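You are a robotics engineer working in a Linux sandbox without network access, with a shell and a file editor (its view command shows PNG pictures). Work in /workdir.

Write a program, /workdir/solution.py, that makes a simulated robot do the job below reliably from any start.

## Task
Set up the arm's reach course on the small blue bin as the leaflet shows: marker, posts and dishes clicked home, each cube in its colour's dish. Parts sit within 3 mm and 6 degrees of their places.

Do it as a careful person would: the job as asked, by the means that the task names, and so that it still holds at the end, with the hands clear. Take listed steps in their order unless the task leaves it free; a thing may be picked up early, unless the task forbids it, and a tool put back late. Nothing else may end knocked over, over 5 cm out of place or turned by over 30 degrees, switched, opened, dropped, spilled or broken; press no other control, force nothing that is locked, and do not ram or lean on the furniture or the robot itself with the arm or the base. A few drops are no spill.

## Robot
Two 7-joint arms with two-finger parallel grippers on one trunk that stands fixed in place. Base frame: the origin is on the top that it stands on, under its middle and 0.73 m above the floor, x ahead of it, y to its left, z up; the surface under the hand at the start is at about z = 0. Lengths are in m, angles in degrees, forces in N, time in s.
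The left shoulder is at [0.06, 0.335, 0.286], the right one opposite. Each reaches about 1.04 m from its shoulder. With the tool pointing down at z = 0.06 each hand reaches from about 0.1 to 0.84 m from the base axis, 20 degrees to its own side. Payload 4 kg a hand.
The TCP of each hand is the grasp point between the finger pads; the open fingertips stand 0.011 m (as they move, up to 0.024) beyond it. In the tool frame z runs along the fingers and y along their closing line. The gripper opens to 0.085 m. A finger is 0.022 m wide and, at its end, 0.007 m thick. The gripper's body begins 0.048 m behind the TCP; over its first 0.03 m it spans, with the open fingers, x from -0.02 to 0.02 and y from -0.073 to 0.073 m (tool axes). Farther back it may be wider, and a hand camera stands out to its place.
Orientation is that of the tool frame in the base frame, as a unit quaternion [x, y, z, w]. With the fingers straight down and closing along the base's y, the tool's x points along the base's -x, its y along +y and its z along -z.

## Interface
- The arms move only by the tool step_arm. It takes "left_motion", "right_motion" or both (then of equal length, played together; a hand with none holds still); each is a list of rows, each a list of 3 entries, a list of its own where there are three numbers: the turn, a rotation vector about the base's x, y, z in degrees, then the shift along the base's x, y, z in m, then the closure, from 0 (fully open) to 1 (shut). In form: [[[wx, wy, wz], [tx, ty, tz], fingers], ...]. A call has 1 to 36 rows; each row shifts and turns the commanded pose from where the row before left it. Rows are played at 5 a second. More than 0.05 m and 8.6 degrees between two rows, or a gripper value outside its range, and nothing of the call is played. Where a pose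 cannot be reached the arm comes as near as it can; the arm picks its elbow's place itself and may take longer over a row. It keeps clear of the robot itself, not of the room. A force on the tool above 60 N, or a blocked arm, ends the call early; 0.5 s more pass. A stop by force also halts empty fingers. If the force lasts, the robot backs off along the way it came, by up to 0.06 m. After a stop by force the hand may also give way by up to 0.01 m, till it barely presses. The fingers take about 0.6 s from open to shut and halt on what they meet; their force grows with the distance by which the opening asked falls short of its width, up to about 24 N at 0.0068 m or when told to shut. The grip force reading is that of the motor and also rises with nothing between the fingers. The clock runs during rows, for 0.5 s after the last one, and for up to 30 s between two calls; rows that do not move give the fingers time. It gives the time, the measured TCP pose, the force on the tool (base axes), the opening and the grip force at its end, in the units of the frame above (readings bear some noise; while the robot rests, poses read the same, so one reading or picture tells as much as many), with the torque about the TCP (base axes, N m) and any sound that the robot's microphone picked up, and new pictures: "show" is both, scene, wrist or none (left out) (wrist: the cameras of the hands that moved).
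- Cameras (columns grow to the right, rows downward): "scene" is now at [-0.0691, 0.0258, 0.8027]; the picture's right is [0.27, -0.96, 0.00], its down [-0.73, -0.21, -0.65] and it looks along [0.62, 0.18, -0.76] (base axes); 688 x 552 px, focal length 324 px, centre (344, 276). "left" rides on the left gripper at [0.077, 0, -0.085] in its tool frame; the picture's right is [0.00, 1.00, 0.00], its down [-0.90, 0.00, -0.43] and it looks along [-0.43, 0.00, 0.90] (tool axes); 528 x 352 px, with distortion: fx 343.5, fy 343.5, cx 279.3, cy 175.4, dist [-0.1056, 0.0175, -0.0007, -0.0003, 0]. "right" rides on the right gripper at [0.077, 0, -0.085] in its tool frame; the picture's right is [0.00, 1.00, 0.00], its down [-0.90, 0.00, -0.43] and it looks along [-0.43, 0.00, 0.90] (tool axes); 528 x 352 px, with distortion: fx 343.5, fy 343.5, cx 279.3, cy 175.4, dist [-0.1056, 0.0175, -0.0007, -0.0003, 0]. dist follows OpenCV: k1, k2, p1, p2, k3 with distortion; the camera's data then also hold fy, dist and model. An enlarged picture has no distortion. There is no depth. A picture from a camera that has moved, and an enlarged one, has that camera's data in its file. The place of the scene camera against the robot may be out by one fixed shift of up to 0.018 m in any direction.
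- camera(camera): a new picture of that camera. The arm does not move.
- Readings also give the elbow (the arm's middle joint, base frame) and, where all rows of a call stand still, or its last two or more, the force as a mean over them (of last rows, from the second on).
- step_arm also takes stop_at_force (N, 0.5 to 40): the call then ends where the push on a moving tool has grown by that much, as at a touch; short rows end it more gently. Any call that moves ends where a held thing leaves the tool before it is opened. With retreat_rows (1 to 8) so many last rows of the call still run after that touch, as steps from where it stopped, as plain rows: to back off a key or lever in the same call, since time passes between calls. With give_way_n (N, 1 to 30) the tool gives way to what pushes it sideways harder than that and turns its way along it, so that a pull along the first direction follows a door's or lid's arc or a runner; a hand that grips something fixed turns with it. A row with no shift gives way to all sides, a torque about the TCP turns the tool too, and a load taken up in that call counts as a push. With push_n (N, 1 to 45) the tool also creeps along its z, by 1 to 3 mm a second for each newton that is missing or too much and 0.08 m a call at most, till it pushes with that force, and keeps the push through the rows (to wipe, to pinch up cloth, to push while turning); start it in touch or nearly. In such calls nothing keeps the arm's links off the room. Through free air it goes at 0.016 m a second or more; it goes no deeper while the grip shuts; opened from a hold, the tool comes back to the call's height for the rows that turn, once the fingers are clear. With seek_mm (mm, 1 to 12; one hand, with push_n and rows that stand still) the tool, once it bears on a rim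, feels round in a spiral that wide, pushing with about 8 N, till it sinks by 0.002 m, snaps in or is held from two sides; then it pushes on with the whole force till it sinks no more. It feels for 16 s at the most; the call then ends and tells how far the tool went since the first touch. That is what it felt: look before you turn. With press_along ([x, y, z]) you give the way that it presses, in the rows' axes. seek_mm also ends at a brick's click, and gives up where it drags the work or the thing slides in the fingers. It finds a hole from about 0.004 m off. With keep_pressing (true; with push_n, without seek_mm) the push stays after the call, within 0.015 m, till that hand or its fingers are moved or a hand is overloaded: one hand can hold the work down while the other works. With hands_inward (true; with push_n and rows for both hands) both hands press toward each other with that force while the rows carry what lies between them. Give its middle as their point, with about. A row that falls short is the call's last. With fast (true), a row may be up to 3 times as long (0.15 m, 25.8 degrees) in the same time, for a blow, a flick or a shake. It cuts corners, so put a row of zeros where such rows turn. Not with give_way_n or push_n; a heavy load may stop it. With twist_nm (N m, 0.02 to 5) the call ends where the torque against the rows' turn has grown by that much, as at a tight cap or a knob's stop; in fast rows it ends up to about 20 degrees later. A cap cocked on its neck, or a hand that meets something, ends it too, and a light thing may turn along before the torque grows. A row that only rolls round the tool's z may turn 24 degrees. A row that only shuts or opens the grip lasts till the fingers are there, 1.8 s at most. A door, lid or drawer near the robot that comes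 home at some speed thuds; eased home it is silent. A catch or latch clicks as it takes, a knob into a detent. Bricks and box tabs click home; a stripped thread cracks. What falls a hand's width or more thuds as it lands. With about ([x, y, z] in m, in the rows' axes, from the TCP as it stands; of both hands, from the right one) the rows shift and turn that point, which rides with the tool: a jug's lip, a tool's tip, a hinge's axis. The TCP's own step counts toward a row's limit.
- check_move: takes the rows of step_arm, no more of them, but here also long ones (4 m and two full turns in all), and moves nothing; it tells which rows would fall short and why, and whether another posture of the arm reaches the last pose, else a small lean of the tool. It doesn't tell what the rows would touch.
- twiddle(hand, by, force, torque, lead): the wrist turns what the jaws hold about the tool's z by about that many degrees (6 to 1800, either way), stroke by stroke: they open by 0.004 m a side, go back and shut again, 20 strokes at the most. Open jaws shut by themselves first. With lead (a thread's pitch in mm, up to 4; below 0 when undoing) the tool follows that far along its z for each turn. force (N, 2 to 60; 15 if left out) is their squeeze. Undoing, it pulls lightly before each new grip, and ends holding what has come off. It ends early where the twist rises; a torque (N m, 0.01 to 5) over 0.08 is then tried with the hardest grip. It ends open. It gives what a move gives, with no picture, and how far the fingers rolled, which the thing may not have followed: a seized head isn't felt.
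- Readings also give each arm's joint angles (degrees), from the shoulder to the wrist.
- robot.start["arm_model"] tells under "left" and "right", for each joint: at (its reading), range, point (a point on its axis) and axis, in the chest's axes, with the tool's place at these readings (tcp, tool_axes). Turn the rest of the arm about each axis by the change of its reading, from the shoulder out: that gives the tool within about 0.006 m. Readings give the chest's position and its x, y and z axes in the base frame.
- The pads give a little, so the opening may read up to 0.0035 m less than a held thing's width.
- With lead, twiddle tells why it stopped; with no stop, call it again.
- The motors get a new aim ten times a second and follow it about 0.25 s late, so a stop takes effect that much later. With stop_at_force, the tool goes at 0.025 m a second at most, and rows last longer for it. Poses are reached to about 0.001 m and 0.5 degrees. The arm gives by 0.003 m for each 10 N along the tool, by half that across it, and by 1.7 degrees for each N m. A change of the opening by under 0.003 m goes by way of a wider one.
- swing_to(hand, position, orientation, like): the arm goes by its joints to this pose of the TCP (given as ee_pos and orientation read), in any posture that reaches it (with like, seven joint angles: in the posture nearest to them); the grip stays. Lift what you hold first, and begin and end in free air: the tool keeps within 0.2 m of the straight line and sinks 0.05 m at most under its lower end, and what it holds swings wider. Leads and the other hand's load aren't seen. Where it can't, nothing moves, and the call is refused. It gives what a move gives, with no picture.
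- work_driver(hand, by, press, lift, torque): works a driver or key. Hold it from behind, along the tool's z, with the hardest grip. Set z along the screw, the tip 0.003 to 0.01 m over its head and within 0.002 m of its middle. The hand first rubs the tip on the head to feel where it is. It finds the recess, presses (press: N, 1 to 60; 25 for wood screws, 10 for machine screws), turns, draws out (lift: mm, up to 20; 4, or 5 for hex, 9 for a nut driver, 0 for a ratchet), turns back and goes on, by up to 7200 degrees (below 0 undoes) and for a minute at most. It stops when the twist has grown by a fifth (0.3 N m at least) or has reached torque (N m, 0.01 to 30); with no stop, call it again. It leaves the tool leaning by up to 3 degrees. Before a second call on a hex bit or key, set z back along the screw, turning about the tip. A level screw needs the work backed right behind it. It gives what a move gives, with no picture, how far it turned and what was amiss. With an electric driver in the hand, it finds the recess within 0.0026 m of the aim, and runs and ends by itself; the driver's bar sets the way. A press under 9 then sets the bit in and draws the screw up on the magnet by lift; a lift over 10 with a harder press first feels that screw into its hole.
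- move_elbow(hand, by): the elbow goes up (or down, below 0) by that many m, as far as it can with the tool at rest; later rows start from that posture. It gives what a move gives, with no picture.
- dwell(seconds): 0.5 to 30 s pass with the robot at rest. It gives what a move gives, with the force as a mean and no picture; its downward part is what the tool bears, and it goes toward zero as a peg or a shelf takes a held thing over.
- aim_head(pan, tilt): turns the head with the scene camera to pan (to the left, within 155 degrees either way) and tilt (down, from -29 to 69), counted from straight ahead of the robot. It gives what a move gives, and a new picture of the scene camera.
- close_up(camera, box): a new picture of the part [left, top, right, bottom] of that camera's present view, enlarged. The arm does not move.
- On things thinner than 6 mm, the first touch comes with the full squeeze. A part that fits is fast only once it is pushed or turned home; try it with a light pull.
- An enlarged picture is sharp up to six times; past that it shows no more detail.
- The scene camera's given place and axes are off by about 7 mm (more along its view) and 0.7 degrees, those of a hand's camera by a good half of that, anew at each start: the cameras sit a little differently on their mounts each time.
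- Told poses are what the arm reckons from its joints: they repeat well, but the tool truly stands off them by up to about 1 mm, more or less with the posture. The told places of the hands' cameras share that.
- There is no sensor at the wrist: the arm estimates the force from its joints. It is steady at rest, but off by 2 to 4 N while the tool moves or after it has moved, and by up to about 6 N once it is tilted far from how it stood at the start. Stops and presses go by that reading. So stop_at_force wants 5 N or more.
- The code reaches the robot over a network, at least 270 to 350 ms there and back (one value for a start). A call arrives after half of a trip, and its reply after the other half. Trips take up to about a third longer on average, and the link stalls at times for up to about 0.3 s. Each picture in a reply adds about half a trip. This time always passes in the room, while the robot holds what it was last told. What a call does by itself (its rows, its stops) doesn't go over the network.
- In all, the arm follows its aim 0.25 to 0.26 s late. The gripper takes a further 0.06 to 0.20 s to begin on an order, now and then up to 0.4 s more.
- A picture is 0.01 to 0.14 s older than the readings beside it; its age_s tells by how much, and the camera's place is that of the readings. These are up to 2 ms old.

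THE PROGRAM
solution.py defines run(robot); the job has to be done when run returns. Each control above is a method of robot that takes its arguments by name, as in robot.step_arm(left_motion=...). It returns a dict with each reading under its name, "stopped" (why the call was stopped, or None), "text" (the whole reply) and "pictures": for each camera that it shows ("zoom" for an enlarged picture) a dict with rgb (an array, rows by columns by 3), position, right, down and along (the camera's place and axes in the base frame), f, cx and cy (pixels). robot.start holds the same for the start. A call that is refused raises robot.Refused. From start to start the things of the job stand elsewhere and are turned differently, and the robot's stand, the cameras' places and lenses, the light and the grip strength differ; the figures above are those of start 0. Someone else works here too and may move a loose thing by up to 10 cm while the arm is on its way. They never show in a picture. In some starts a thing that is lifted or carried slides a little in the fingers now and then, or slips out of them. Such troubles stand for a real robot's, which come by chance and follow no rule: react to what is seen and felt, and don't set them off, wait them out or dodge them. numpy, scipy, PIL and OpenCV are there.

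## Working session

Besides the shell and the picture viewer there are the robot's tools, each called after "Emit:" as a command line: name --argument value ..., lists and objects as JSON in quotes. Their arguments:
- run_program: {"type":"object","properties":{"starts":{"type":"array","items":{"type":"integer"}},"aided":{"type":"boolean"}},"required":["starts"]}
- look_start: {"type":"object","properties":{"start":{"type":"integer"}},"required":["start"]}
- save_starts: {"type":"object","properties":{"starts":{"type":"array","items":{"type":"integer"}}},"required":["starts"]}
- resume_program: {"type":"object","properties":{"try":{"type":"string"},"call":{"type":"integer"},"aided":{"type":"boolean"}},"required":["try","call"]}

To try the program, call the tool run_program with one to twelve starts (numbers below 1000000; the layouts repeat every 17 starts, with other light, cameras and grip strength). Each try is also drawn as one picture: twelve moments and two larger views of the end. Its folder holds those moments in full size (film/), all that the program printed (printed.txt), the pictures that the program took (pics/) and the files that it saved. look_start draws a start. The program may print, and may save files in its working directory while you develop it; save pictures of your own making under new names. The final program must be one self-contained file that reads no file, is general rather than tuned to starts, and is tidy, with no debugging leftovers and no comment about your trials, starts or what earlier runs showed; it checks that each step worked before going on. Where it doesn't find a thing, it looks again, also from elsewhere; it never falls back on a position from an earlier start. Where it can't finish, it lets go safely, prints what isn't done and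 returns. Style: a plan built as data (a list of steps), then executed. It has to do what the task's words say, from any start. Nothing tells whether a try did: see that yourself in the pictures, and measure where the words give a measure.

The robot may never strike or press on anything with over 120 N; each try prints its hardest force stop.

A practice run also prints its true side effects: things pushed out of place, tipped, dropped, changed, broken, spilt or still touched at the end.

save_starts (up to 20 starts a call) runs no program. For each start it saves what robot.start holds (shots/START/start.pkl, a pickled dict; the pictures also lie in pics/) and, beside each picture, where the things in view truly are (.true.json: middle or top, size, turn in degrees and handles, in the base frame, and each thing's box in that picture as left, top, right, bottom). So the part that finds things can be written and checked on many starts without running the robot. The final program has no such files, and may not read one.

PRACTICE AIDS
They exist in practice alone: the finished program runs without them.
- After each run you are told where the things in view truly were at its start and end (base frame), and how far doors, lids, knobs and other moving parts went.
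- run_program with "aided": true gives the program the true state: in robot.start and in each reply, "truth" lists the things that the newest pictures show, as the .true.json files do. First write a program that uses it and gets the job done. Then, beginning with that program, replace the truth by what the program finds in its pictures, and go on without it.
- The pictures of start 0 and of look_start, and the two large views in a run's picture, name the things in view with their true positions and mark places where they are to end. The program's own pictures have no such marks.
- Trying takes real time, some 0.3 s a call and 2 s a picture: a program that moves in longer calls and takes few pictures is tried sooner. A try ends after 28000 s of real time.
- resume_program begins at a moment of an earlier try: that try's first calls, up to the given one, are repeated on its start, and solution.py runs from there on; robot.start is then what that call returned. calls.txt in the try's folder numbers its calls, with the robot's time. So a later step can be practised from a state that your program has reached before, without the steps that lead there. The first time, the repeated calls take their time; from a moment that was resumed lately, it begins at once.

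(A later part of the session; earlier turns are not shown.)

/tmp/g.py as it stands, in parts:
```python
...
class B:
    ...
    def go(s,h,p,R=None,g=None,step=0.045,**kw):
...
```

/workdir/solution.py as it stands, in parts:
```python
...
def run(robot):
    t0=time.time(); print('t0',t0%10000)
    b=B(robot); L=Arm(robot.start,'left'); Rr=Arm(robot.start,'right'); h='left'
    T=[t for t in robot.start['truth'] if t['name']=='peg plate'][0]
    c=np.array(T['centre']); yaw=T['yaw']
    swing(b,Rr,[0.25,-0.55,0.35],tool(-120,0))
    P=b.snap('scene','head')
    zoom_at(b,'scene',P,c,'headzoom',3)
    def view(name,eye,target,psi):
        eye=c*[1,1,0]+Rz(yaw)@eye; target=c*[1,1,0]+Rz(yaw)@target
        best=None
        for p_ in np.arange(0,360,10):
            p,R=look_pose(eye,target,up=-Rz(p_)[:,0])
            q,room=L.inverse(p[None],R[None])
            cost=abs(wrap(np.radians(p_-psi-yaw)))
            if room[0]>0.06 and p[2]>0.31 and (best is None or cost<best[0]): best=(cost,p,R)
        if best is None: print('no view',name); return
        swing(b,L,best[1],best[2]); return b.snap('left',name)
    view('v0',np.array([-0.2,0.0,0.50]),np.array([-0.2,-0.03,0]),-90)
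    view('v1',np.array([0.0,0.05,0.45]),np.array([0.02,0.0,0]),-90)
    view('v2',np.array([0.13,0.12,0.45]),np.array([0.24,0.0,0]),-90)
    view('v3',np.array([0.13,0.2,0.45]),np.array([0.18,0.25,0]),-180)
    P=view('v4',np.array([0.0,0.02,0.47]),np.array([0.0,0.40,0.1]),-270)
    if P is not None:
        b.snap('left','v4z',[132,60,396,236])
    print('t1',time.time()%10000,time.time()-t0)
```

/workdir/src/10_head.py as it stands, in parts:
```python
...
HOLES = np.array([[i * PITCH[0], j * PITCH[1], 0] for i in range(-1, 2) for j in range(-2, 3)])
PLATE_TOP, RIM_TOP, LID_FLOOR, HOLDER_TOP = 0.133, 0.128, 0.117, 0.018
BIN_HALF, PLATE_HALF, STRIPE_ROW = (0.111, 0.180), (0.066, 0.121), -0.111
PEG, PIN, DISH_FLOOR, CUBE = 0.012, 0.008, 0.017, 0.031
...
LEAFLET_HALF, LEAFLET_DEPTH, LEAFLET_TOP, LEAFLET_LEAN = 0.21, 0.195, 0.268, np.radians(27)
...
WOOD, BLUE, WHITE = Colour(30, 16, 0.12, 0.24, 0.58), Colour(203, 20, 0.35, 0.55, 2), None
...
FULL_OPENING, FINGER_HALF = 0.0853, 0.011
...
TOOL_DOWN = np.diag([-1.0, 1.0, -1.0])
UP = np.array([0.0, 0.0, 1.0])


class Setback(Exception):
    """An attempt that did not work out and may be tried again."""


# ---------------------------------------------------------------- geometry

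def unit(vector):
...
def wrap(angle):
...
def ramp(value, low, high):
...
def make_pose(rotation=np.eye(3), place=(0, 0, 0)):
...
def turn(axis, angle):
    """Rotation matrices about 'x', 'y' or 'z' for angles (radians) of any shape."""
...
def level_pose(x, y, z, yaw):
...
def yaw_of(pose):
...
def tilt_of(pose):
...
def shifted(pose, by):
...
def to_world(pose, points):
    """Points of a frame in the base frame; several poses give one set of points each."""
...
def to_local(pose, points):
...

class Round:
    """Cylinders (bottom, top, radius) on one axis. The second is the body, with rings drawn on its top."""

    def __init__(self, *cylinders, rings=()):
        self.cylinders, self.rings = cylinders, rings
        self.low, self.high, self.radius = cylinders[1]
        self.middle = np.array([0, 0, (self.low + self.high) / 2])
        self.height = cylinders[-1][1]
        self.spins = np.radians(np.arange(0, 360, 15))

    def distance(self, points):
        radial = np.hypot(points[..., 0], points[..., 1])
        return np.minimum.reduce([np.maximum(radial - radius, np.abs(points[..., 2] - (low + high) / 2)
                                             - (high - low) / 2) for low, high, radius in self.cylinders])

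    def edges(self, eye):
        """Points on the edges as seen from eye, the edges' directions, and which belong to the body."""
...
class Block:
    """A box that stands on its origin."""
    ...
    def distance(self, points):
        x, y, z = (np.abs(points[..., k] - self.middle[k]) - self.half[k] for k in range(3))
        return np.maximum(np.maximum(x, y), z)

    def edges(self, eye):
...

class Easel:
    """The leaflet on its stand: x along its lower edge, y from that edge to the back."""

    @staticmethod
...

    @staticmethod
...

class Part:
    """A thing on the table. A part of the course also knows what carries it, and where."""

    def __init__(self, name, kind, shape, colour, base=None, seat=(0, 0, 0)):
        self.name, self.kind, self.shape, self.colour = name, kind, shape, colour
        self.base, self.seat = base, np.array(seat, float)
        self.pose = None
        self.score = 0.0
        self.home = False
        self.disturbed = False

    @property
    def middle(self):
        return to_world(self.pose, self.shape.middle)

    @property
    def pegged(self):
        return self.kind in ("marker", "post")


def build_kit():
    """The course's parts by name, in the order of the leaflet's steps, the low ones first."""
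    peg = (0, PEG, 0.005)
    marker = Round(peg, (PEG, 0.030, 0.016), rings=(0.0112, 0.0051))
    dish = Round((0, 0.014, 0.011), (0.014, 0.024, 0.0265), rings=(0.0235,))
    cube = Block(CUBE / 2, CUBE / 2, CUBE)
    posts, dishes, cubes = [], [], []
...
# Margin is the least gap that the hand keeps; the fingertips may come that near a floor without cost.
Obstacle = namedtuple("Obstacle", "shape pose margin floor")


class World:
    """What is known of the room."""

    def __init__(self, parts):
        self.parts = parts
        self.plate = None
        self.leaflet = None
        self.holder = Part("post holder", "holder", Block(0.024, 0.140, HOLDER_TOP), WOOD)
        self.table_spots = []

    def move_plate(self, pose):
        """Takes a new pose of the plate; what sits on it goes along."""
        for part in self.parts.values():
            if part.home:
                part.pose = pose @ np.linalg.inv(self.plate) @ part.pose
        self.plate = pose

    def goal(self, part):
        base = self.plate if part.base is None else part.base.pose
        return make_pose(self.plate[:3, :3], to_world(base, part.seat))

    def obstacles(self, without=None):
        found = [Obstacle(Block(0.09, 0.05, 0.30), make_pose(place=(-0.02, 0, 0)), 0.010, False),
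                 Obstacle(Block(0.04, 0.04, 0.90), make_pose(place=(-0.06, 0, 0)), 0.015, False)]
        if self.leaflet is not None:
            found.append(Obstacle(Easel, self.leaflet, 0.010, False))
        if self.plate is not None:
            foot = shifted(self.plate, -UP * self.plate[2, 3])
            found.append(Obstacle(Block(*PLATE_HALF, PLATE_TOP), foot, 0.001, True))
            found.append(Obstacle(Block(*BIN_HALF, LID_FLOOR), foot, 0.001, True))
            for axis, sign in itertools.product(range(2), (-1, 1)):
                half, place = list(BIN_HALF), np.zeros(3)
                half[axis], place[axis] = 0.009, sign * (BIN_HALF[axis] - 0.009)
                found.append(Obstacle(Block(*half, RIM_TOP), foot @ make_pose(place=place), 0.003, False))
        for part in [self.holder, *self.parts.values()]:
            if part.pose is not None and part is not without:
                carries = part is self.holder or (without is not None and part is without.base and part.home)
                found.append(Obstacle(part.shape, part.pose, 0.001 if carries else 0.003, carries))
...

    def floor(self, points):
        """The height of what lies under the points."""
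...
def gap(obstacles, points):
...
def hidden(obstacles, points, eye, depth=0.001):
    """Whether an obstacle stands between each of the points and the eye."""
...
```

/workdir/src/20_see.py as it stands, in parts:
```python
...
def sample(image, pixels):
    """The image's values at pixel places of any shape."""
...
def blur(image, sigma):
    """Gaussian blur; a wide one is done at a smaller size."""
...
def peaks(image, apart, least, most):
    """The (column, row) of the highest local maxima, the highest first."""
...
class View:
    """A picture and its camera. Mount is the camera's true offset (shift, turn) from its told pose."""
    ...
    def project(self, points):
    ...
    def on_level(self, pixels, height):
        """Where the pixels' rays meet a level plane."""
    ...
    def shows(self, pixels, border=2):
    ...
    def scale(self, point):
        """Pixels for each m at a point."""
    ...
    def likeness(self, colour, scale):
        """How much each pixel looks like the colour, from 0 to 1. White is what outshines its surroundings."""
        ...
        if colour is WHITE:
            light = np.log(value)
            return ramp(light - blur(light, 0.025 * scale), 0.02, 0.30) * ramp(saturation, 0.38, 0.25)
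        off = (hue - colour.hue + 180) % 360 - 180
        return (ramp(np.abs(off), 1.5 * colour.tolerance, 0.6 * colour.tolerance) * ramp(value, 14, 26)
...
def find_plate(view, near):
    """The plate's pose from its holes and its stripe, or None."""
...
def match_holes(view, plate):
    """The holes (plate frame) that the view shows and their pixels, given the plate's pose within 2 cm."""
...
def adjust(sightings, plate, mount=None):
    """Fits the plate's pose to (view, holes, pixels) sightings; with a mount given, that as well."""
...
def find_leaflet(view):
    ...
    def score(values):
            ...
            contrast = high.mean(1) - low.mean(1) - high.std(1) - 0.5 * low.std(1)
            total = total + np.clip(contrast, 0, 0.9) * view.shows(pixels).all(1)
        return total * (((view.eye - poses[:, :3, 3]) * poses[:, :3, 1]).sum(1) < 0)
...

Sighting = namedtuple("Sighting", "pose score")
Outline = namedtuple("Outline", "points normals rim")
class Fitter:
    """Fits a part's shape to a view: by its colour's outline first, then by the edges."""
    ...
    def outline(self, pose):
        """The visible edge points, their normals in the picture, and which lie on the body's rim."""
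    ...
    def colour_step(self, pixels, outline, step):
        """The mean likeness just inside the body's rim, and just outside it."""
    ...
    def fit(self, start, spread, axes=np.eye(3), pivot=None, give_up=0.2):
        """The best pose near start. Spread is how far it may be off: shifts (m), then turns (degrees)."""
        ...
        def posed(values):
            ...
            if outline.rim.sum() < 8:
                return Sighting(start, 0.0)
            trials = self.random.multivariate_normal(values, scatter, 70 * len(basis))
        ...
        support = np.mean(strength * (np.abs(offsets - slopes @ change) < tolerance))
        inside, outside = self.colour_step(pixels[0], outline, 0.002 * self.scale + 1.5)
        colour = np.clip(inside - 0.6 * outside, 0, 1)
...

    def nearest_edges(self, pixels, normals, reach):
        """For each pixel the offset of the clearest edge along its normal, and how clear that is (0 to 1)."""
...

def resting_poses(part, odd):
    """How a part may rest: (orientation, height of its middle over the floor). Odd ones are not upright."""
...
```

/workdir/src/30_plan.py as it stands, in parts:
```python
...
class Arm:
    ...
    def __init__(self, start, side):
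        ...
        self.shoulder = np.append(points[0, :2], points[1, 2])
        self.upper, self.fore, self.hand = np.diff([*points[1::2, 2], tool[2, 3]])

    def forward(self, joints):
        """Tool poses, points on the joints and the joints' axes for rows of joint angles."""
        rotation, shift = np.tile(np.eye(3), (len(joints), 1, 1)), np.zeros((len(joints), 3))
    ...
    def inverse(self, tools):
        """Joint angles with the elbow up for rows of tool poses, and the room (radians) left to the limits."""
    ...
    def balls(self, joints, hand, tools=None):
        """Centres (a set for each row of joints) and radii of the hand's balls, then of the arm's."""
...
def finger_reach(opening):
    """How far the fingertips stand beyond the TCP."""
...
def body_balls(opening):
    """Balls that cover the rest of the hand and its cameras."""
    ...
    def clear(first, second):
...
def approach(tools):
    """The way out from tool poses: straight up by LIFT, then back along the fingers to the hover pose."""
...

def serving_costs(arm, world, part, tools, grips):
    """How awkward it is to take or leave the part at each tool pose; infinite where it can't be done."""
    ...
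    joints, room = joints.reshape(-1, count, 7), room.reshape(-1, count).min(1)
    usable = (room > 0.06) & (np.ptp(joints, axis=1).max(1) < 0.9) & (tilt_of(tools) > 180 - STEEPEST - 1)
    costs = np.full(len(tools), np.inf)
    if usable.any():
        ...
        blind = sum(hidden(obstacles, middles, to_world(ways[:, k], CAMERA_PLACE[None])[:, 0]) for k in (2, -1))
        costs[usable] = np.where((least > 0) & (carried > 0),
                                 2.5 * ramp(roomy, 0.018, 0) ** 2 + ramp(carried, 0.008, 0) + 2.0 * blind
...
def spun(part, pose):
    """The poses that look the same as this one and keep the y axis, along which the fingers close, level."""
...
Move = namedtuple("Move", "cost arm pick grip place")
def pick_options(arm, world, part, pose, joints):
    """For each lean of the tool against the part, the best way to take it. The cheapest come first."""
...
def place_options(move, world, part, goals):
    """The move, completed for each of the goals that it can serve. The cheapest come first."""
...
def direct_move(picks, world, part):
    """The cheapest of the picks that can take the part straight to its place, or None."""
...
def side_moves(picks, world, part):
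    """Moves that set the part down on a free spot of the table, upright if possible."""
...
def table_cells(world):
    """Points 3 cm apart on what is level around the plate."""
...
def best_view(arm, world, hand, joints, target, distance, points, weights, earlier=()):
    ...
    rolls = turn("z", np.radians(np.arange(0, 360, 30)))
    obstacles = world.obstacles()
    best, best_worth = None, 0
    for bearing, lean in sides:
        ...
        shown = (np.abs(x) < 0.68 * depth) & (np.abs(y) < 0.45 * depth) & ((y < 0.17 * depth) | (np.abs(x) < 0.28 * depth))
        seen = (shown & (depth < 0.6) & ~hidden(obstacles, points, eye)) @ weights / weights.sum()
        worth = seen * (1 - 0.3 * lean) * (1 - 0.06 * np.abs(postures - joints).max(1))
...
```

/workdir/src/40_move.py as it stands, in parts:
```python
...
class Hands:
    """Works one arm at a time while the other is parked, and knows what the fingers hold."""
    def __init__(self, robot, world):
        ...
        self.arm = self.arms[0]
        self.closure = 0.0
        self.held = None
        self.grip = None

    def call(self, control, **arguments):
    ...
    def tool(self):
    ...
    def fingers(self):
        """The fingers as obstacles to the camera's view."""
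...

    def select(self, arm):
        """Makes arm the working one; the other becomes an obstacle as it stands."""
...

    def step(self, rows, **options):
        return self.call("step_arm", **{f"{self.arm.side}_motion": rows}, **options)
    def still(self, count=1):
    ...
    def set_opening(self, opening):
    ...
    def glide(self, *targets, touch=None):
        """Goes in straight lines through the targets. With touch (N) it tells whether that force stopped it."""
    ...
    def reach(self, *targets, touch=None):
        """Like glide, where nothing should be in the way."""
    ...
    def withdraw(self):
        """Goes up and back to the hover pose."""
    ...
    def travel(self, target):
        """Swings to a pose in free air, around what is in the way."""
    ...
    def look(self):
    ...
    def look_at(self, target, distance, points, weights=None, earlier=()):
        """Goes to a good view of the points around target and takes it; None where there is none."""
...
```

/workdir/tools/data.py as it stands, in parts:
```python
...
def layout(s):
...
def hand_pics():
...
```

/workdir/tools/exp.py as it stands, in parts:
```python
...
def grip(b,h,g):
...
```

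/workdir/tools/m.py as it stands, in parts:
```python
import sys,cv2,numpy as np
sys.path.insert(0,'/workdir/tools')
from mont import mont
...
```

```bash
cd /workdir; python3 - <<'E'
import re
h=open('src/10_head.py').read()
h=h.replace('''UP = np.array([0.0, 0.0, 1.0])

''','''UP = np.array([0.0, 0.0, 1.0])

# The way to and from a part, how much wider than it the fingers open, and the tool's greatest lean (degrees).
LIFT, BACK, SPARE, STEEPEST = 0.025, 0.075, 0.016, 70

# Scores of a sighting: enough to follow a known part, to take it for found, and to stop looking for it.
FOLLOWED, FOUND, SURE = 0.30, 0.42, 0.60

''')
h=h.replace('''class Round:
''','''def beyond(*excesses):
    """The signed distance from a shape, given how far points lie past its faces in square directions."""
    return np.sqrt(sum(np.maximum(excess, 0) ** 2 for excess in excesses)) + np.minimum(np.maximum.reduce(excesses), 0)


class Round:
''')
h=h.replace('''        return np.minimum.reduce([np.maximum(radial - radius, np.abs(points[..., 2] - (low + high) / 2)
                                             - (high - low) / 2) for low, high, radius in self.cylinders])
''','''        return np.minimum.reduce([beyond(radial - radius, np.abs(points[..., 2] - (low + high) / 2) - (high - low) / 2)
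                                  for low, high, radius in self.cylinders])
''')
h=h.replace('''        x, y, z = (np.abs(points[..., k] - self.middle[k]) - self.half[k] for k in range(3))
        return np.maximum(np.maximum(x, y), z)
''','''        return beyond(*(np.abs(points[..., k] - self.middle[k]) - self.half[k] for k in range(3)))
''')
h=h.replace('''class Easel:
''','''class Balls:
    def __init__(self, centres, radii):
        self.centres, self.radii = centres, radii

    def distance(self, points):
        return (cdist(points.reshape(-1, 3), self.centres) - self.radii).min(1).reshape(points.shape[:-1])


class Easel:
''')
a=h.index('class Part:'); b=h.index('def build_kit')
h=h[:a]+'''class Part:
    """A thing on the table. A part of the course also knows what carries it, and where."""

    def __init__(self, name, kind, shape, colour, base=None, seat=(0, 0, 0)):
        self.name, self.kind, self.shape, self.colour = name, kind, shape, colour
        self.base, self.seat = base, np.array(seat, float)
        self.width = 2 * shape.radius
        self.pegged = kind in ("marker", "post")
        self.entry = PEG if self.pegged else PIN
        self.pose = None
        self.score = 0.0
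        self.last_place = None
        self.ruled_out = []
        self.clicked = False
        self.home = False

    @property
    def middle(self):
        return to_world(self.pose, self.shape.middle)

    def lose(self, last_pose):
        self.last_place = to_world(last_pose, self.shape.middle)
        self.pose, self.score, self.clicked, self.home = None, 0.0, False, False


'''+h[b:]
a=h.index('Obstacle = namedtuple'); b=h.index('    def floor(self')
h=h[:a]+'''Obstacle = namedtuple("Obstacle", "shape pose margin floor")
TABLE = Obstacle(Block(3, 3, 0.5), make_pose(place=(0, 0, -0.5)), 0.001, True)
LOW_AIR = Obstacle(Block(3, 3, 0.555), make_pose(place=(0, 0, -0.5)), 0, False)
UNSEEN = Obstacle(Block(3, 3, 0.5 + LEAFLET_TOP), make_pose(place=(0, 0, -0.5)), 0, False)
STAND = [Obstacle(Block(0.085, 0.052, 0.22), make_pose(place=(-0.02, 0, 0)), 0.005, False),
         Obstacle(Block(0.07, 0.022, 0.70), make_pose(place=(-0.05, 0, 0)), 0.015, False),
         Obstacle(Block(0.09, 0.09, 0.22), make_pose(place=(-0.08, 0, 0.68)), 0.015, False)]


class World:
    """What is known of the room."""

    def __init__(self, parts):
        self.parts = parts
        self.plate = None
        self.leaflet = None
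        self.holder = Part("post holder", "holder", Block(0.024, 0.140, HOLDER_TOP), WOOD)
        self.arm_bases = []
        self.idle_arm = None
        self.stay_high = True
        self.table_spots = []

    def move_plate(self, pose):
        """Takes a new pose of the plate; what sits on it goes along."""
        for part in self.parts.values():
            if part.home:
                part.pose = pose @ np.linalg.inv(self.plate) @ part.pose
        self.plate = pose

    def goal(self, part):
        base = self.plate if part.base is None else part.base.pose
        return make_pose(self.plate[:3, :3], to_world(base, part.seat))

    def offset(self, part):
        """How far the part is from its place: across, upward and in tilt (degrees)."""
        shift = part.middle - to_world(self.goal(part), part.shape.middle)
        return np.hypot(*shift[:2]), shift[2], tilt_of(part.pose)

    def fixtures(self, without=None):
        """The obstacles that stay where they are: the robot's stand, the bin, the leaflet and the course so far."""
        found = STAND + self.arm_bases
        if self.leaflet is not None:
            found.append(Obstacle(Easel, self.leaflet, 0.008, False))
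        if self.plate is not None:
            foot = shifted(self.plate, -UP * self.plate[2, 3])
            found.append(Obstacle(Block(*PLATE_HALF, self.plate[2, 3]), foot, 0.001, True))
            found.append(Obstacle(Block(*BIN_HALF, LID_FLOOR), foot, 0.001, True))
            for axis, sign in itertools.product(range(2), (-1, 1)):
                half, place = list(BIN_HALF), np.zeros(3)
                half[axis], place[axis] = 0.009, sign * (BIN_HALF[axis] - 0.009)
                found.append(Obstacle(Block(*half, RIM_TOP), foot @ make_pose(place=place), 0.003, False))
        for part in [self.holder] + [part for part in self.parts.values() if part.home]:
            if part.pose is not None and part is not without:
                carries = part is self.holder or (without is not None and part is without.base)
                found.append(Obstacle(part.shape, part.pose, 0.001 if carries else 0.002, carries))
        return found

    def obstacles(self, without=None):
        """All that the working arm has to keep clear of."""
        loose = [Obstacle(part.shape, part.pose, 0.002, False) for part in self.parts.values()
                 if part.pose is not None and not part.home and part is not without]
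        return [UNSEEN if self.stay_high else TABLE, self.idle_arm] + self.fixtures(without) + loose

'''+h[b:]
open('src/10_head.py','w').write(h)

s=open('src/20_see.py').read()
s=s.replace('''            light = np.log(value)
            return ramp(light - blur(light, 0.025 * scale), 0.02, 0.30) * ramp(saturation, 0.38, 0.25)
''','''            shrink = min(1.0, 400 / scale)
            small = cv2.resize(np.uint8(np.minimum(value, 255)), None, fx=shrink, fy=shrink, interpolation=cv2.INTER_AREA)
            around = cv2.resize(cv2.medianBlur(small, int(0.04 * scale * shrink) * 2 + 1), value.shape[::-1]) + 1.0
            white = np.float32(ramp(value / around, 1.03, 1.25) * ramp(saturation, 0.36, 0.24))
            disc = cv2.getStructuringElement(cv2.MORPH_ELLIPSE, (int(0.0045 * scale) * 2 + 1,) * 2)
            return cv2.morphologyEx(white, cv2.MORPH_CLOSE, disc)
''')
s=s.replace('''total = total + np.clip(contrast, 0, 0.9) * view.shows(pixels).all(1)''','''total = total + np.tanh(np.maximum(contrast, 0)) * view.shows(pixels).all(1)''')
s=s.replace('''Sighting = namedtuple("Sighting", "pose score")''','''# Score tells how well the shape fits, and alone how well its colour ends at its outline.
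Sighting = namedtuple("Sighting", "pose score alone")''')
s=s.replace('Sighting(start, 0.0)','Sighting(start, 0.0, 0.0)')
a=s.index('        inside, outside = self.colour_step(pixels[0]'); b=s.index('    def nearest_edges')
s=s[:a]+'''        pose = posed(values)[0]
        rim, normals = pixels[0][outline.rim], outline.normals[outline.rim]
        middle = self.view.project(to_world(pose, self.part.shape.middle))
        inside = np.mean([sample(self.like, rim + share * (middle - rim)) for share in (0.2, 0.4, 0.65)], 0)
        outside = np.mean([sample(self.like, rim + (far * self.scale + 1.5) * normals) for far in (0.002, 0.005)], 0)
        share = len(outline.points) / max(len(self.outline(pose).points), 1)
        whole = self.view.shows(self.view.project(to_world(pose, self.part.shape.edges(UP)[0]))).mean()
        return Sighting(pose, support * np.sqrt(ramp(inside.mean(), 0, 0.85)) * ramp(share * whole, 0.2, 0.6),
                        np.mean(ramp(inside.mean() - outside, 0.25 * inside.mean(), 0.6 * inside.mean() + 1e-6)))

'''+s[b:]
a=s.index('def resting_poses')
s=s[:a]+'''def resting_tilt(part):
    """The tilt of a round part that lies on its side."""
    return np.radians(40 if part.kind == "dish" else 90)


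def resting_pose(shape, rotation, spot):
    """The pose of a shape that touches the floor in this orientation, with its middle over a spot on it."""
    height = -((shape.edges(UP)[0] - shape.middle) @ rotation[2]).min()
    return make_pose(rotation, spot + height * UP - rotation @ shape.middle)


def resting_rotations(part, upright):
    if isinstance(part.shape, Block):
        yaws = np.arange(0, 180, 15) if part.kind == "holder" else np.arange(0, 90, 30)
        return list(turn("z", np.radians(yaws))) if upright else []
    if upright:
        return [np.eye(3)]
    lying = turn("z", np.radians(np.arange(0, 360, 45))) @ turn("y", resting_tilt(part))
    return [*lying] if part.kind == "post" else [*lying, turn("y", np.pi)]


def slide_fit(fitter, pose, across, along, turns):
    """Fits a part that rests on something level: it may only slide and turn on that."""
    symmetric = isinstance(fitter.part.shape, Round) and abs(pose[2, 2]) > 0.99
    return fitter.fit(pose, (across, along, 0, 0, 0, 0 if symmetric else turns), axes=turn("z", yaw_of(pose)))


def spot(view, world, part, obstacles):
    """The best sighting of a loose part anywhere in a view."""
    shape, holder = part.shape, part is world.holder
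    fitter = Fitter(view, part, view.on_level(view.size / 2, 0.03), obstacles)
    size = min(shape.radius, 0.02) * fitter.scale
    pixels = peaks(blur(fitter.like, 0.6 * size) - 0.7 * blur(fitter.like, 2.0 * size), 1.5 * size, 0.12, 14)
    best = Sighting(None, 0.0, 0.0)
    for upright in (True, False):
        groups = []
        for pixel, floor in itertools.product(pixels, (0,) if holder else (0, HOLDER_TOP, LID_FLOOR, PLATE_TOP)):
            sunk = PEG * (part.pegged and upright and floor in (HOLDER_TOP, PLATE_TOP))
            middle = view.on_level(pixel, floor + shape.middle[2] - sunk if upright else floor + shape.radius)
            if (world.floor(middle) == floor or holder) and np.linalg.norm(middle - world.plate[:3, 3]) < 0.6 \\
                    and not hidden(obstacles, middle, view.eye) \\
                    and all(np.linalg.norm(middle - place) > 0.03 for place in part.ruled_out):
                groups.append([resting_pose(shape, rotation, np.append(middle[:2], floor - sunk))
                               for rotation in resting_rotations(part, upright)])
        for start in itertools.chain(*groups[:3]):
            seen = slide_fit(fitter, start, *((0.005, 0.04, 8) if holder else (0.005, 0.005, 20)))
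            seen = seen._replace(score=seen.score * ramp(seen.alone, 0.35, 0.8) * (1 if upright else 0.9))
            best = max(best, seen, key=lambda sighting: sighting.score)
        if best.score > SURE:
            break
    return best


def follow(view, part, obstacles):
    """A new sighting of a part near its known pose; None if the view doesn't show that place well."""
    corners = to_world(part.pose, part.shape.edges(UP)[0][::4])
    if (view.shows(view.project(corners)) & ~hidden(obstacles, corners, view.eye, 0.007)).mean() < 0.6:
        return None
    fitter = Fitter(view, part, part.middle, obstacles)
    if part.middle[2] > PLATE_TOP and abs(part.pose[2, 2]) > 0.9:
        return free_fit(fitter, part.pose, 0.002, 4)
    return slide_fit(fitter, part.pose, 0.004, 0.004, 6)


def free_fit(fitter, pose, shift, tilt):
    """Fits a part that may be off in every way."""
    spin = tilt if isinstance(fitter.part.shape, Block) else 0
    return fitter.fit(pose, (shift, shift, shift, tilt, tilt, spin), axes=pose[:3, :3])
'''
open('src/20_see.py','w').write(s)

m=open('src/40_move.py').read()
m=m.replace('''        self.closure = 0.0
        self.held = None
''','''        world.arm_bases = [Obstacle(Block(0.047, 0.047, 0.34), make_pose(place=(*arm.shoulder[:2], 0)), 0.008, False)
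                           for arm in self.arms]
        self.closure = 0.0
        self.held = None
''')
open('src/40_move.py','w').write(m)
E
cat > src/50_job.py <<'E'

# ---------------------------------------------------------------- the job

class Job:
    """Carries out the steps of the plan."""

    def __init__(self, robot):
        self.world = World(build_kit())
        self.hands = Hands(robot, self.world)

    # Getting to know the table

    def find_bin(self):
        """Finds the plate with the head camera, parking the arms where they are in the way."""
        hands = self.hands
        aims = [None] + [(pan, tilt) for tilt in (50, 66) for pan in (15, 55, -25, -65)]
        for parked, tries in ((hands.arms[1], aims[:1]), (hands.arms[0], aims)):
            hands.select(parked)
            hands.park()
            for aim in tries:
                reply = hands.call("aim_head", pan=aim[0], tilt=aim[1]) if aim else hands.call("camera", camera="scene")
                self.world.plate = self.plate_in_scene(View(reply["pictures"]["scene"]))
                if self.world.plate is not None:
                    hands.select(hands.arms[0])
                    return
        raise Setback("the peg plate was not found")

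    def plate_in_scene(self, view):
        blue = blur(np.float32(view.likeness(BLUE, 1)), 0.08 * view.focal)
        for pixel in peaks(blue, 0.15 * view.focal, 0.08, 4):
            near = view.on_level(pixel, PLATE_TOP)
            half = np.minimum(np.array([0.30, 0.24]) * view.scale(near), view.size / 2)
            middle = np.clip(pixel, half, view.size - half)
            if np.hypot(*near[:2]) < 1.2:
                box = [int(edge) for edge in (*middle - half, *middle + half)]
                zoom = self.hands.call("close_up", camera="scene", box=box)["pictures"]["zoom"]
                plate = find_plate(View(zoom, cast=view.cast), near)
                if plate is not None:
                    return plate
        return None

    def find_leaflet(self):
        """Finds the leaflet's stand, the one tall thing near the bin. Till then the hand stays above its height."""
        world = self.world
        self.use(min(self.hands.arms, key=lambda arm: np.linalg.norm(arm.shoulder - world.plate[:3, 3])), False)
        spread = np.array([[x, y, 0] for x in (-0.2, -0.1, 0, 0.1, 0.2) for y in (-0.08, 0, 0.08)])
        for bearing in np.radians([0, 35, -35, 90, -90, 180]):
            frame = world.plate @ make_pose(turn("z", bearing)) @ make_pose(place=(0, 0.38, -0.02))
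            view = self.hands.look_at(frame[:3, 3], 0.48, to_world(frame, spread))
            if view is not None:
                pose, score = find_leaflet(view)
                if score > 1.4:
                    world.leaflet = pose
                    break
        world.stay_high = False

    def use(self, arm, calibrated=True):
        """Changes to an arm. Its camera is measured against the plate's holes before its first work."""
        if arm is not self.hands.arm:
            self.hands.park()
            self.hands.select(arm)
        if calibrated and arm.mount is None:
            self.calibrate()

    def calibrate(self):
        sightings, tools = [], []
        for distance in (0.36, 0.27, 0.22, 0.30, 0.24, 0.28, 0.33):
            view = self.view_plate(distance, tools)
            tools.append(self.hands.tool)
            holes, pixels = match_holes(view, self.world.plate)
            if len(holes) >= 6:
                sightings.append((view, holes, pixels))
            if len(sightings) >= 4:
                plate, mount, misfit = adjust(sightings, self.world.plate, np.zeros(6))
                if misfit < 0.6:
                    self.hands.arm.mount = mount
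                    self.world.move_plate(plate)
                    return
                sightings.pop(0)
        raise Setback("the hand camera could not be measured against the plate")

    def view_plate(self, distance, earlier=()):
        """Takes a view of the whole plate and finds the plate in it anew."""
        plate = self.world.plate
        points = to_world(plate, np.concatenate([HOLES, [[x, STRIPE_ROW, 0] for x in (-0.05, 0, 0.05)]]) + 0.003 * UP)
        view = self.hands.look_at(plate[:3, 3], distance, points, earlier=earlier)
        if view is None:
            raise Setback("the hand camera cannot be brought over the plate")
        found = find_plate(view, plate[:3, 3]) if distance > 0.3 else None
        if found is not None:
            self.world.move_plate(found)
        return view

    def check_plate(self, view):
        """Brings the plate's pose up to date from the holes in a view; tells whether they were found."""
        holes, pixels = match_holes(view, self.world.plate)
        if len(holes) < 4:
            return False
        plate, _, misfit = adjust([(view, holes, pixels)], self.world.plate)
        if misfit < 1:
            self.world.move_plate(plate)
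        return misfit < 1

    def find_parts(self):
        world = self.world
        self.use(self.hands.arm)
        self.search([world.holder, *world.parts.values()], world.plate[:3, 3], 0.38, 10)
        corners = [(x * 0.08, y * 0.14, 0) for x in (-1, 1) for y in (-1, 1)]
        world.table_spots += [*to_world(world.plate, corners), *(arm.shoulder for arm in self.hands.arms)]

    def search(self, wanted, centre, spread, views):
        """Looks around a centre, each time where most is still unseen, till the wanted parts are found."""
        world, hands = self.world, self.hands
        cells = table_cells(world) + 0.012 * UP
        weights = np.exp(-(np.linalg.norm((cells - centre)[:, :2], axis=1) / spread) ** 2)
        weights *= gap(world.fixtures(), cells) > 0.005
        if len(wanted) > 1:
            weights *= cells[:, 2] < LID_FLOOR
        neighbours = ramp(cdist(cells, cells), 0.17, 0.08)
        for _ in range(3 * views):
            if views == 0 or all(part.score > SURE for part in wanted):
                break
            best = (neighbours @ weights).argmax()
            near = np.linalg.norm(cells - cells[best], axis=1) < 0.3
            view = hands.look_at(cells[best], 0.38, cells[near], weights[near])
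            weights *= 1 - 0.5 * neighbours[best]
            if view is not None:
                views -= 1
                self.notice(view)
                shown = (view.shows(view.project(cells), 15) & (np.linalg.norm(cells - view.eye, axis=1) < 0.6)
                         & ~hidden(world.fixtures() + hands.fingers(), cells, view.eye))
                weights[shown] *= 0.04

    def notice(self, view):
        """Brings the loose parts up to date with a view. Where two claim one spot, the better fit has it."""
        world = self.world
        loose = [part for part in (world.holder, *world.parts.values()) if not part.home]
        for part in loose:
            obstacles = world.fixtures(without=part) + self.hands.fingers()
            seen = None if part.pose is None else follow(view, part, obstacles)
            if seen is not None and seen.score > FOLLOWED:
                part.pose = seen.pose
                part.score = max(part.score, seen.score * ramp(seen.alone, 0.35, 0.8), FOLLOWED)
            elif seen is not None:
                part.score, part.last_place = 0.0, part.middle
            if part.score < SURE:
                seen = spot(view, world, part, obstacles)
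                if seen.score > max(part.score, FOUND):
                    part.pose, part.score = seen.pose, seen.score
        placed = [part for part in loose[1:] if part.pose is not None]
        for worse, better in itertools.combinations(sorted(placed, key=lambda part: part.score), 2):
            if worse.pose is not None and np.linalg.norm(worse.middle - better.middle) < 0.35 * (worse.width + better.width):
                worse.pose, worse.score = None, 0.0
        world.table_spots += [part.middle for part in placed if part.score > SURE]

    def locate(self, part):
        """Looks for a part whose pose isn't known: first where it was last, then farther around."""
        if part.score == 0 and part.last_place is not None:
            self.search([part], part.last_place, 0.15, 3)
        for arm in sorted(self.hands.arms, key=lambda arm: arm is not self.hands.arm):
            if part.score == 0:
                self.use(arm)
                self.search([part], self.world.plate[:3, 3], 0.45, 10)
        if part.score == 0:
            raise Setback(f"the {part.name} was not found")

    # Putting a part in its place

    def install(self, part):
        if part.home:
            return
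        if part.base is not None and not part.base.home:
            raise Setback(f"the {part.base.name} is not in its place")
        for _ in range(4):
            move = self.fetch(part)
            if move.place is not None:
                self.set_down(part, move.place)
                continue
            self.seat(part)
            self.verify(part)
            return
        raise Setback(f"the {part.name} could not be taken so that it fits")

    def nearly_home(self, part):
        across, upward, tilt = self.world.offset(part)
        return part.kind != "cube" and across < 0.004 and upward < part.entry - 0.002 and tilt < 15

    def choose_move(self, part):
        """The best way to take the part. It has a place only where the part first has to be set down elsewhere."""
        world, hands = self.world, self.hands
        picks = self.picks(part, part.pose)
        move = direct_move(picks, world, part)
        if move is not None:
            return move._replace(place=None)
        moves = side_moves(picks, world, part)
        for move in moves[:12]:
            if direct_move(self.picks(part, move.place @ move.grip), world, part) is not None:
                return move
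        if not moves:
            part.ruled_out += [part.middle] * (part.score < SURE)
            part.lose(part.pose)
            raise Setback(f"the {part.name} cannot be reached")
        return moves[0]

    def picks(self, part, pose):
        """The ways to take a part with either arm; changing arms counts against a way."""
        picks = []
        for arm in self.hands.arms:
            extra = 0 if arm is self.hands.arm else 1.5 if arm.mount is not None else 2.5
            self.hands.mind(arm, parked=arm is not self.hands.arm)
            picks += [pick._replace(cost=pick.cost + extra)
                      for pick in pick_options(arm, self.world, part, pose, self.hands.joints(arm))]
        self.hands.mind(self.hands.arm)
        return sorted(picks, key=lambda pick: pick.cost)

    def fetch(self, part):
        """Grips the part, looking at it on the way since it may have been moved."""
        hands, world = self.hands, self.world
        for _ in range(5):
            self.locate(part)
            move = self.choose_move(part)
            self.use(move.arm)
            hands.set_opening(part.width + SPARE)
            hands.travel(approach(move.pick)[-1])
            pick = self.aim(part, move.pick, move.grip, 0.015)
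            if pick is None:
                continue
            hands.reach(approach(pick)[2], touch=8)
            pick = self.aim(part, pick, move.grip, 0.006)
            if pick is None:
                hands.glide(approach(hands.tool)[-1])
                continue
            hands.reach(approach(pick)[1], pick, touch=8)
            hands.set_opening(0)
            if not -0.005 < hands.opening - part.width < 0.004:
                part.score, part.last_place = 0.0, part.middle
                raise Setback(f"the fingers missed the {part.name}")
            hands.held, hands.grip = part, np.linalg.inv(hands.tool) @ pick @ move.grip
            hands.grip[1, 3] = move.grip[1, 3]
            return move
        raise Setback(f"the {part.name} was not where it had been seen")

    def aim(self, part, pick, grip, limit):
        """Looks at the part and corrects the pick; None if the part is off by more than limit or hemmed in."""
        before, known = part.pose, part.score
        self.notice(self.hands.look())
        if part.score == 0:
            part.ruled_out += [to_world(before, part.shape.middle)] * (known < SURE)
            return None
        change = part.pose @ np.linalg.inv(before)
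        corrected = change @ pick
        if np.linalg.norm(corrected[:3, 3] - pick[:3, 3]) > limit or np.trace(change[:3, :3]) < 2.9:
            return None
        usable = serving_costs(self.hands.arm, self.world, part, corrected[None], grip[None], 0.0015)[0][0] < np.inf
        return corrected if usable else None

    def set_down(self, part, place):
        """Carries the held part to a pose on the table and leaves it there."""
        hands = self.hands
        hands.withdraw()
        hands.travel(approach(place)[-1])
        hands.reach(approach(place)[2], touch=8)
        hands.glide(shifted(place, -0.001 * UP), touch=5)
        self.release(part)

    def release(self, part):
        hands = self.hands
        part.pose, part.score, hands.held = hands.tool @ hands.grip, FOLLOWED, None
        hands.set_opening(part.width + SPARE)
        hands.withdraw()

    def seat(self, part):
        """Takes the held part to its place, puts it in and lets go."""
        hands = self.hands
        if self.nearly_home(part):
            self.press(part, 28)
            self.release(part)
            return
        for force in (20, 24, 28):
            hands.withdraw()
            place = self.line_up(part)
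            if part.kind == "cube":
                hands.glide(shifted(place, -0.003 * UP), touch=5)
            else:
                self.press(part, force)
            if part.clicked or hands.tool[2, 3] - place[2, 3] < 0.003:
                self.release(part)
                return
        raise Setback(f"the {part.name} does not go in")

    def line_up(self, part):
        """Brings the held part just over its place. Gives the tool's pose for the part at home."""
        hands, world = self.hands, self.world
        for _ in range(3):
            moves = place_options(Move(0, hands.arm, hands.tool, hands.grip, None), world, part, spun(part, world.goal(part)))
            if not moves:
                break
            hands.travel(approach(moves[0].place)[-1])
            place = self.realign(part, moves[0].place)
            if place is None:
                continue
            hands.reach(approach(place)[2], shifted(place, (part.entry + 0.006) * UP), touch=8)
            place = self.realign(part, place)
            if place is None:
                hands.withdraw()
                continue
            hands.glide(shifted(place, (part.entry + 0.002) * UP), touch=8)
            return place
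        raise Setback(f"the {part.name} cannot be lined up with its place")

    def realign(self, part, place):
        """Looks at the plate and the held part and corrects the place; None if it has to be planned anew."""
        hands, world = self.hands, self.world
        view = hands.look()
        if not self.check_plate(view):
            self.check_plate(self.view_plate(0.36))
            return None
        self.check_grip(part, view)
        places = spun(part, world.goal(part)) @ np.linalg.inv(hands.grip)
        corrected = places[np.einsum("nij,ij->n", places[:, :3, :3], place[:3, :3]).argmax()]
        usable = serving_costs(hands.arm, world, part, corrected[None], hands.grip[None], 0.0015)[0][0] < np.inf
        return corrected if usable and np.linalg.norm(corrected[:3, 3] - place[:3, 3]) < 0.02 else None

    def check_grip(self, part, view):
        """Measures how the part sits in the fingers, where it may have slid or turned."""
        hands = self.hands
        pose = hands.tool @ hands.grip
        fitter = Fitter(view, part, to_world(pose, part.shape.middle), hands.fingers())
        pivot = to_local(hands.grip, (0, 0, finger_reach(part.width) - 0.010))
        best = Sighting(pose, FOLLOWED, 0)
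        for spread in ((0.001, 0.0007, 0.001, 1, 2, 0), (0.003, 0.0007, 0.005, 1, 7, 0), (0.006, 0.0007, 0.012, 1, 20, 0)):
            seen = fitter.fit(pose, spread, axes=hands.tool[:3, :3], pivot=pivot, give_up=-1)
            if seen.score > best.score + 0.04:
                best = seen
        hands.grip = np.linalg.inv(hands.tool) @ best.pose

    def press(self, part, force):
        """Feels the held part into its seat and pushes it home; the microphone tells whether it clicked."""
        hands = self.hands
        hands.step(hands.still(8), push_n=force, seek_mm=4, press_along=[0, 0, -1])
        part.clicked = part.clicked or "snap" in str(hands.state["heard"])

    def verify(self, part):
        """Looks whether the part sits in its place."""
        world, hands = self.world, self.hands
        for attempt in range(2):
            goal = world.goal(part)
            middle = to_world(goal, part.shape.middle)
            view = hands.look_at(middle, 0.22, middle[None], earlier=[hands.tool]) if attempt else hands.look()
            if view is not None:
                self.check_plate(view)
                if self.sits(part, view):
                    return
        raise Setback(f"the {part.name} is not home")

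    def sits(self, part, view):
        """Measures a part at its place and tells whether it is home."""
        world = self.world
        goal = world.goal(part)
        fitter = Fitter(view, part, goal[:3, 3], world.fixtures(without=part) + self.hands.fingers())
        best = Sighting(None, FOLLOWED - 0.05, 0)
        for shift, tilt in ((0.001, 2), (0.004, 8)):
            seen = free_fit(fitter, goal, shift, tilt)
            if seen.score > best.score + 0.05:
                best = seen
        if best.pose is None:
            part.score, part.last_place, part.home = 0.0, goal[:3, 3], False
            return False
        part.pose, part.score = best.pose, best.score
        across, upward, tilt = world.offset(part)
        part.home = (part.clicked or part.kind == "cube") and across < 0.003 and abs(upward) < 0.003 and tilt < 6
        return part.home

    def recover(self):
        """After a setback: sets down what is held, opens the fingers and gets clear."""
        hands, part = self.hands, self.hands.held
        if part is not None:
            hands.withdraw()
            part.pose = hands.tool @ hands.grip
            moves = side_moves([Move(0, hands.arm, hands.tool, hands.grip, None)], self.world, part)
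            if moves:
                self.set_down(part, moves[0].place)
        elif hands.tool[2, 3] < 0.25:
            hands.set_opening(min(hands.opening + SPARE, FULL_OPENING))
            hands.withdraw()

    # Finishing

    def inspect(self):
        """Looks at the course from two sides and puts right what has come out of place."""

    def park(self):
        self.hands.park()


Step = namedtuple("Step", "title action arguments tries essential")


def build_plan(parts):
    plan = [Step("find the bin", Job.find_bin, (), 2, True),
            Step("find the leaflet's stand", Job.find_leaflet, (), 2, True),
            Step("find the parts", Job.find_parts, (), 2, True)]
    plan += [Step(f"put in the {part.name}", Job.install, (part,), 5, False) for part in parts.values()]
    plan += [Step("inspect the course", Job.inspect, (), 2, False),
             Step("take the hand away", Job.park, (), 2, False)]
    return plan


def execute(job, step):
    """Carries out a step, recovering after each setback. Tells whether it worked."""
    for _ in range(step.tries):
        try:
            step.action(job, *step.arguments)
            return True
        except (Setback, job.hands.robot.Refused) as trouble:
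            print(f"{step.title}: {trouble}")
        try:
            job.recover()
        except (Setback, job.hands.robot.Refused) as trouble:
            print(f"getting clear: {trouble}")
    return False


def run(robot):
    job = Job(robot)
    for step in build_plan(job.world.parts):
        if not execute(job, step) and step.essential:
            break
    missing = [part.name for part in job.world.parts.values() if not part.home]
    print("Not done: " + ", ".join(missing) if missing else "The course is set up.")
E
python3 - <<'E'
m=open('/workdir/src/40_move.py').read()
a=m.index('    def select(self'); b=m.index('    def step(self')
m=m[:a]+'''    def mind(self, arm, parked=False):
        """Makes the arm other than this one an obstacle: as it stands, or as it would when parked."""
        other, = (each for each in self.arms if each is not arm)
        joints = other.inverse(other.parking[None])[0] if parked else self.joints(other)[None]
        centres, radii = other.balls(joints, body_balls(FULL_OPENING)[::2])
        self.world.idle_arm = Obstacle(Balls(centres[0], radii), np.eye(4), 0.02, False)

    def select(self, arm):
        self.mind(arm)
        self.arm = arm
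        self.closure = 1 - self.opening / FULL_OPENING

    def park(self):
        if np.linalg.norm(self.tool[:3, 3] - self.arm.parking[:3, 3]) > 0.02:
            self.travel(self.arm.parking)

'''+m[b:]
open('/workdir/src/40_move.py','w').write(m)
p=open('/workdir/src/30_plan.py').read()
p=p.replace('''        self.upper, self.fore, self.hand = np.diff([*points[1::2, 2], tool[2, 3]])
''','''        self.upper, self.fore, self.hand = np.diff([*points[1::2, 2], tool[2, 3]])
        outward = np.sign(self.shoulder[1])
        self.parking = make_pose(turn("z", np.radians(-120 * outward)) @ TOOL_DOWN, (0.24, 0.62 * outward, 0.40))
''')
p=p.replace('def serving_costs(arm, world, part, tools, grips):','def serving_costs(arm, world, part, tools, grips, leeway=0.0):')
p=p.replace('usable = (room > 0.06) &','usable = (room > 0.06 - 25 * leeway) &')
p=p.replace('np.where((least > 0) & (carried > 0),','np.where((least > -leeway) & (carried > -leeway),')
p=p.replace('(tilt_of(tools) > 180 - STEEPEST - 1)\n    costs = np.full','(tilt_of(tools) > 170 - STEEPEST)\n    costs = np.full')
p=p.replace('''    obstacles = world.obstacles()
    best, best_worth''','''    obstacles, covers = world.obstacles(), world.fixtures()
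    best, best_worth''').replace('~hidden(obstacles, points, eye)) @ weights','~hidden(covers, points, eye)) @ weights')
open('/workdir/src/30_plan.py','w').write(p)
E
cat > tools/lib.py <<'E'
import sys,time,glob; sys.path.insert(0,'/workdir/tools')
from data import *
SRC=''.join(open(f).read()+'\n' for f in sorted(glob.glob('/workdir/src/[1-5]*.py')))
open('/tmp/src_all.py','w').write(SRC)
exec(compile(SRC,'/tmp/src_all.py','exec'))
def truth_of(T,part):
    k=part.kind
    c=[t for t in T if t['name'].endswith(k)]
    if k=='post': c=[t for t in c if abs(t['size'][2]-part.shape.height)<0.002]
    return c
E
cat > tools/t_spot.py <<'E'
import sys; sys.path.insert(0,'/workdir/tools')
from lib import *
for nm,p,T in hand_pics():
    if not any(a in nm for a in sys.argv[1:]): continue
    s=int(nm.split('start')[1].split('/')[0]) if 'start' in nm else int(nm[1:].replace('left','').replace('right',''))
    A=layout(s)+list(T)
    W=World(build_kit()); pl=[t for t in A if t['name']=='peg plate'][0]
    W.plate=level_pose(*pl['centre'][:2],PLATE_TOP,np.radians(pl['yaw']))
    v=View(p); t0=time.time()
    L,sc=find_leaflet(v); out='%s leaf %.2f'%(nm,sc)
    for t in A:
        if 'leaflet' in t['name']:
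            W.leaflet=level_pose(*t['centre'][:2],0,np.radians(t['yaw']))@make_pose(place=(0,-0.0965,0))
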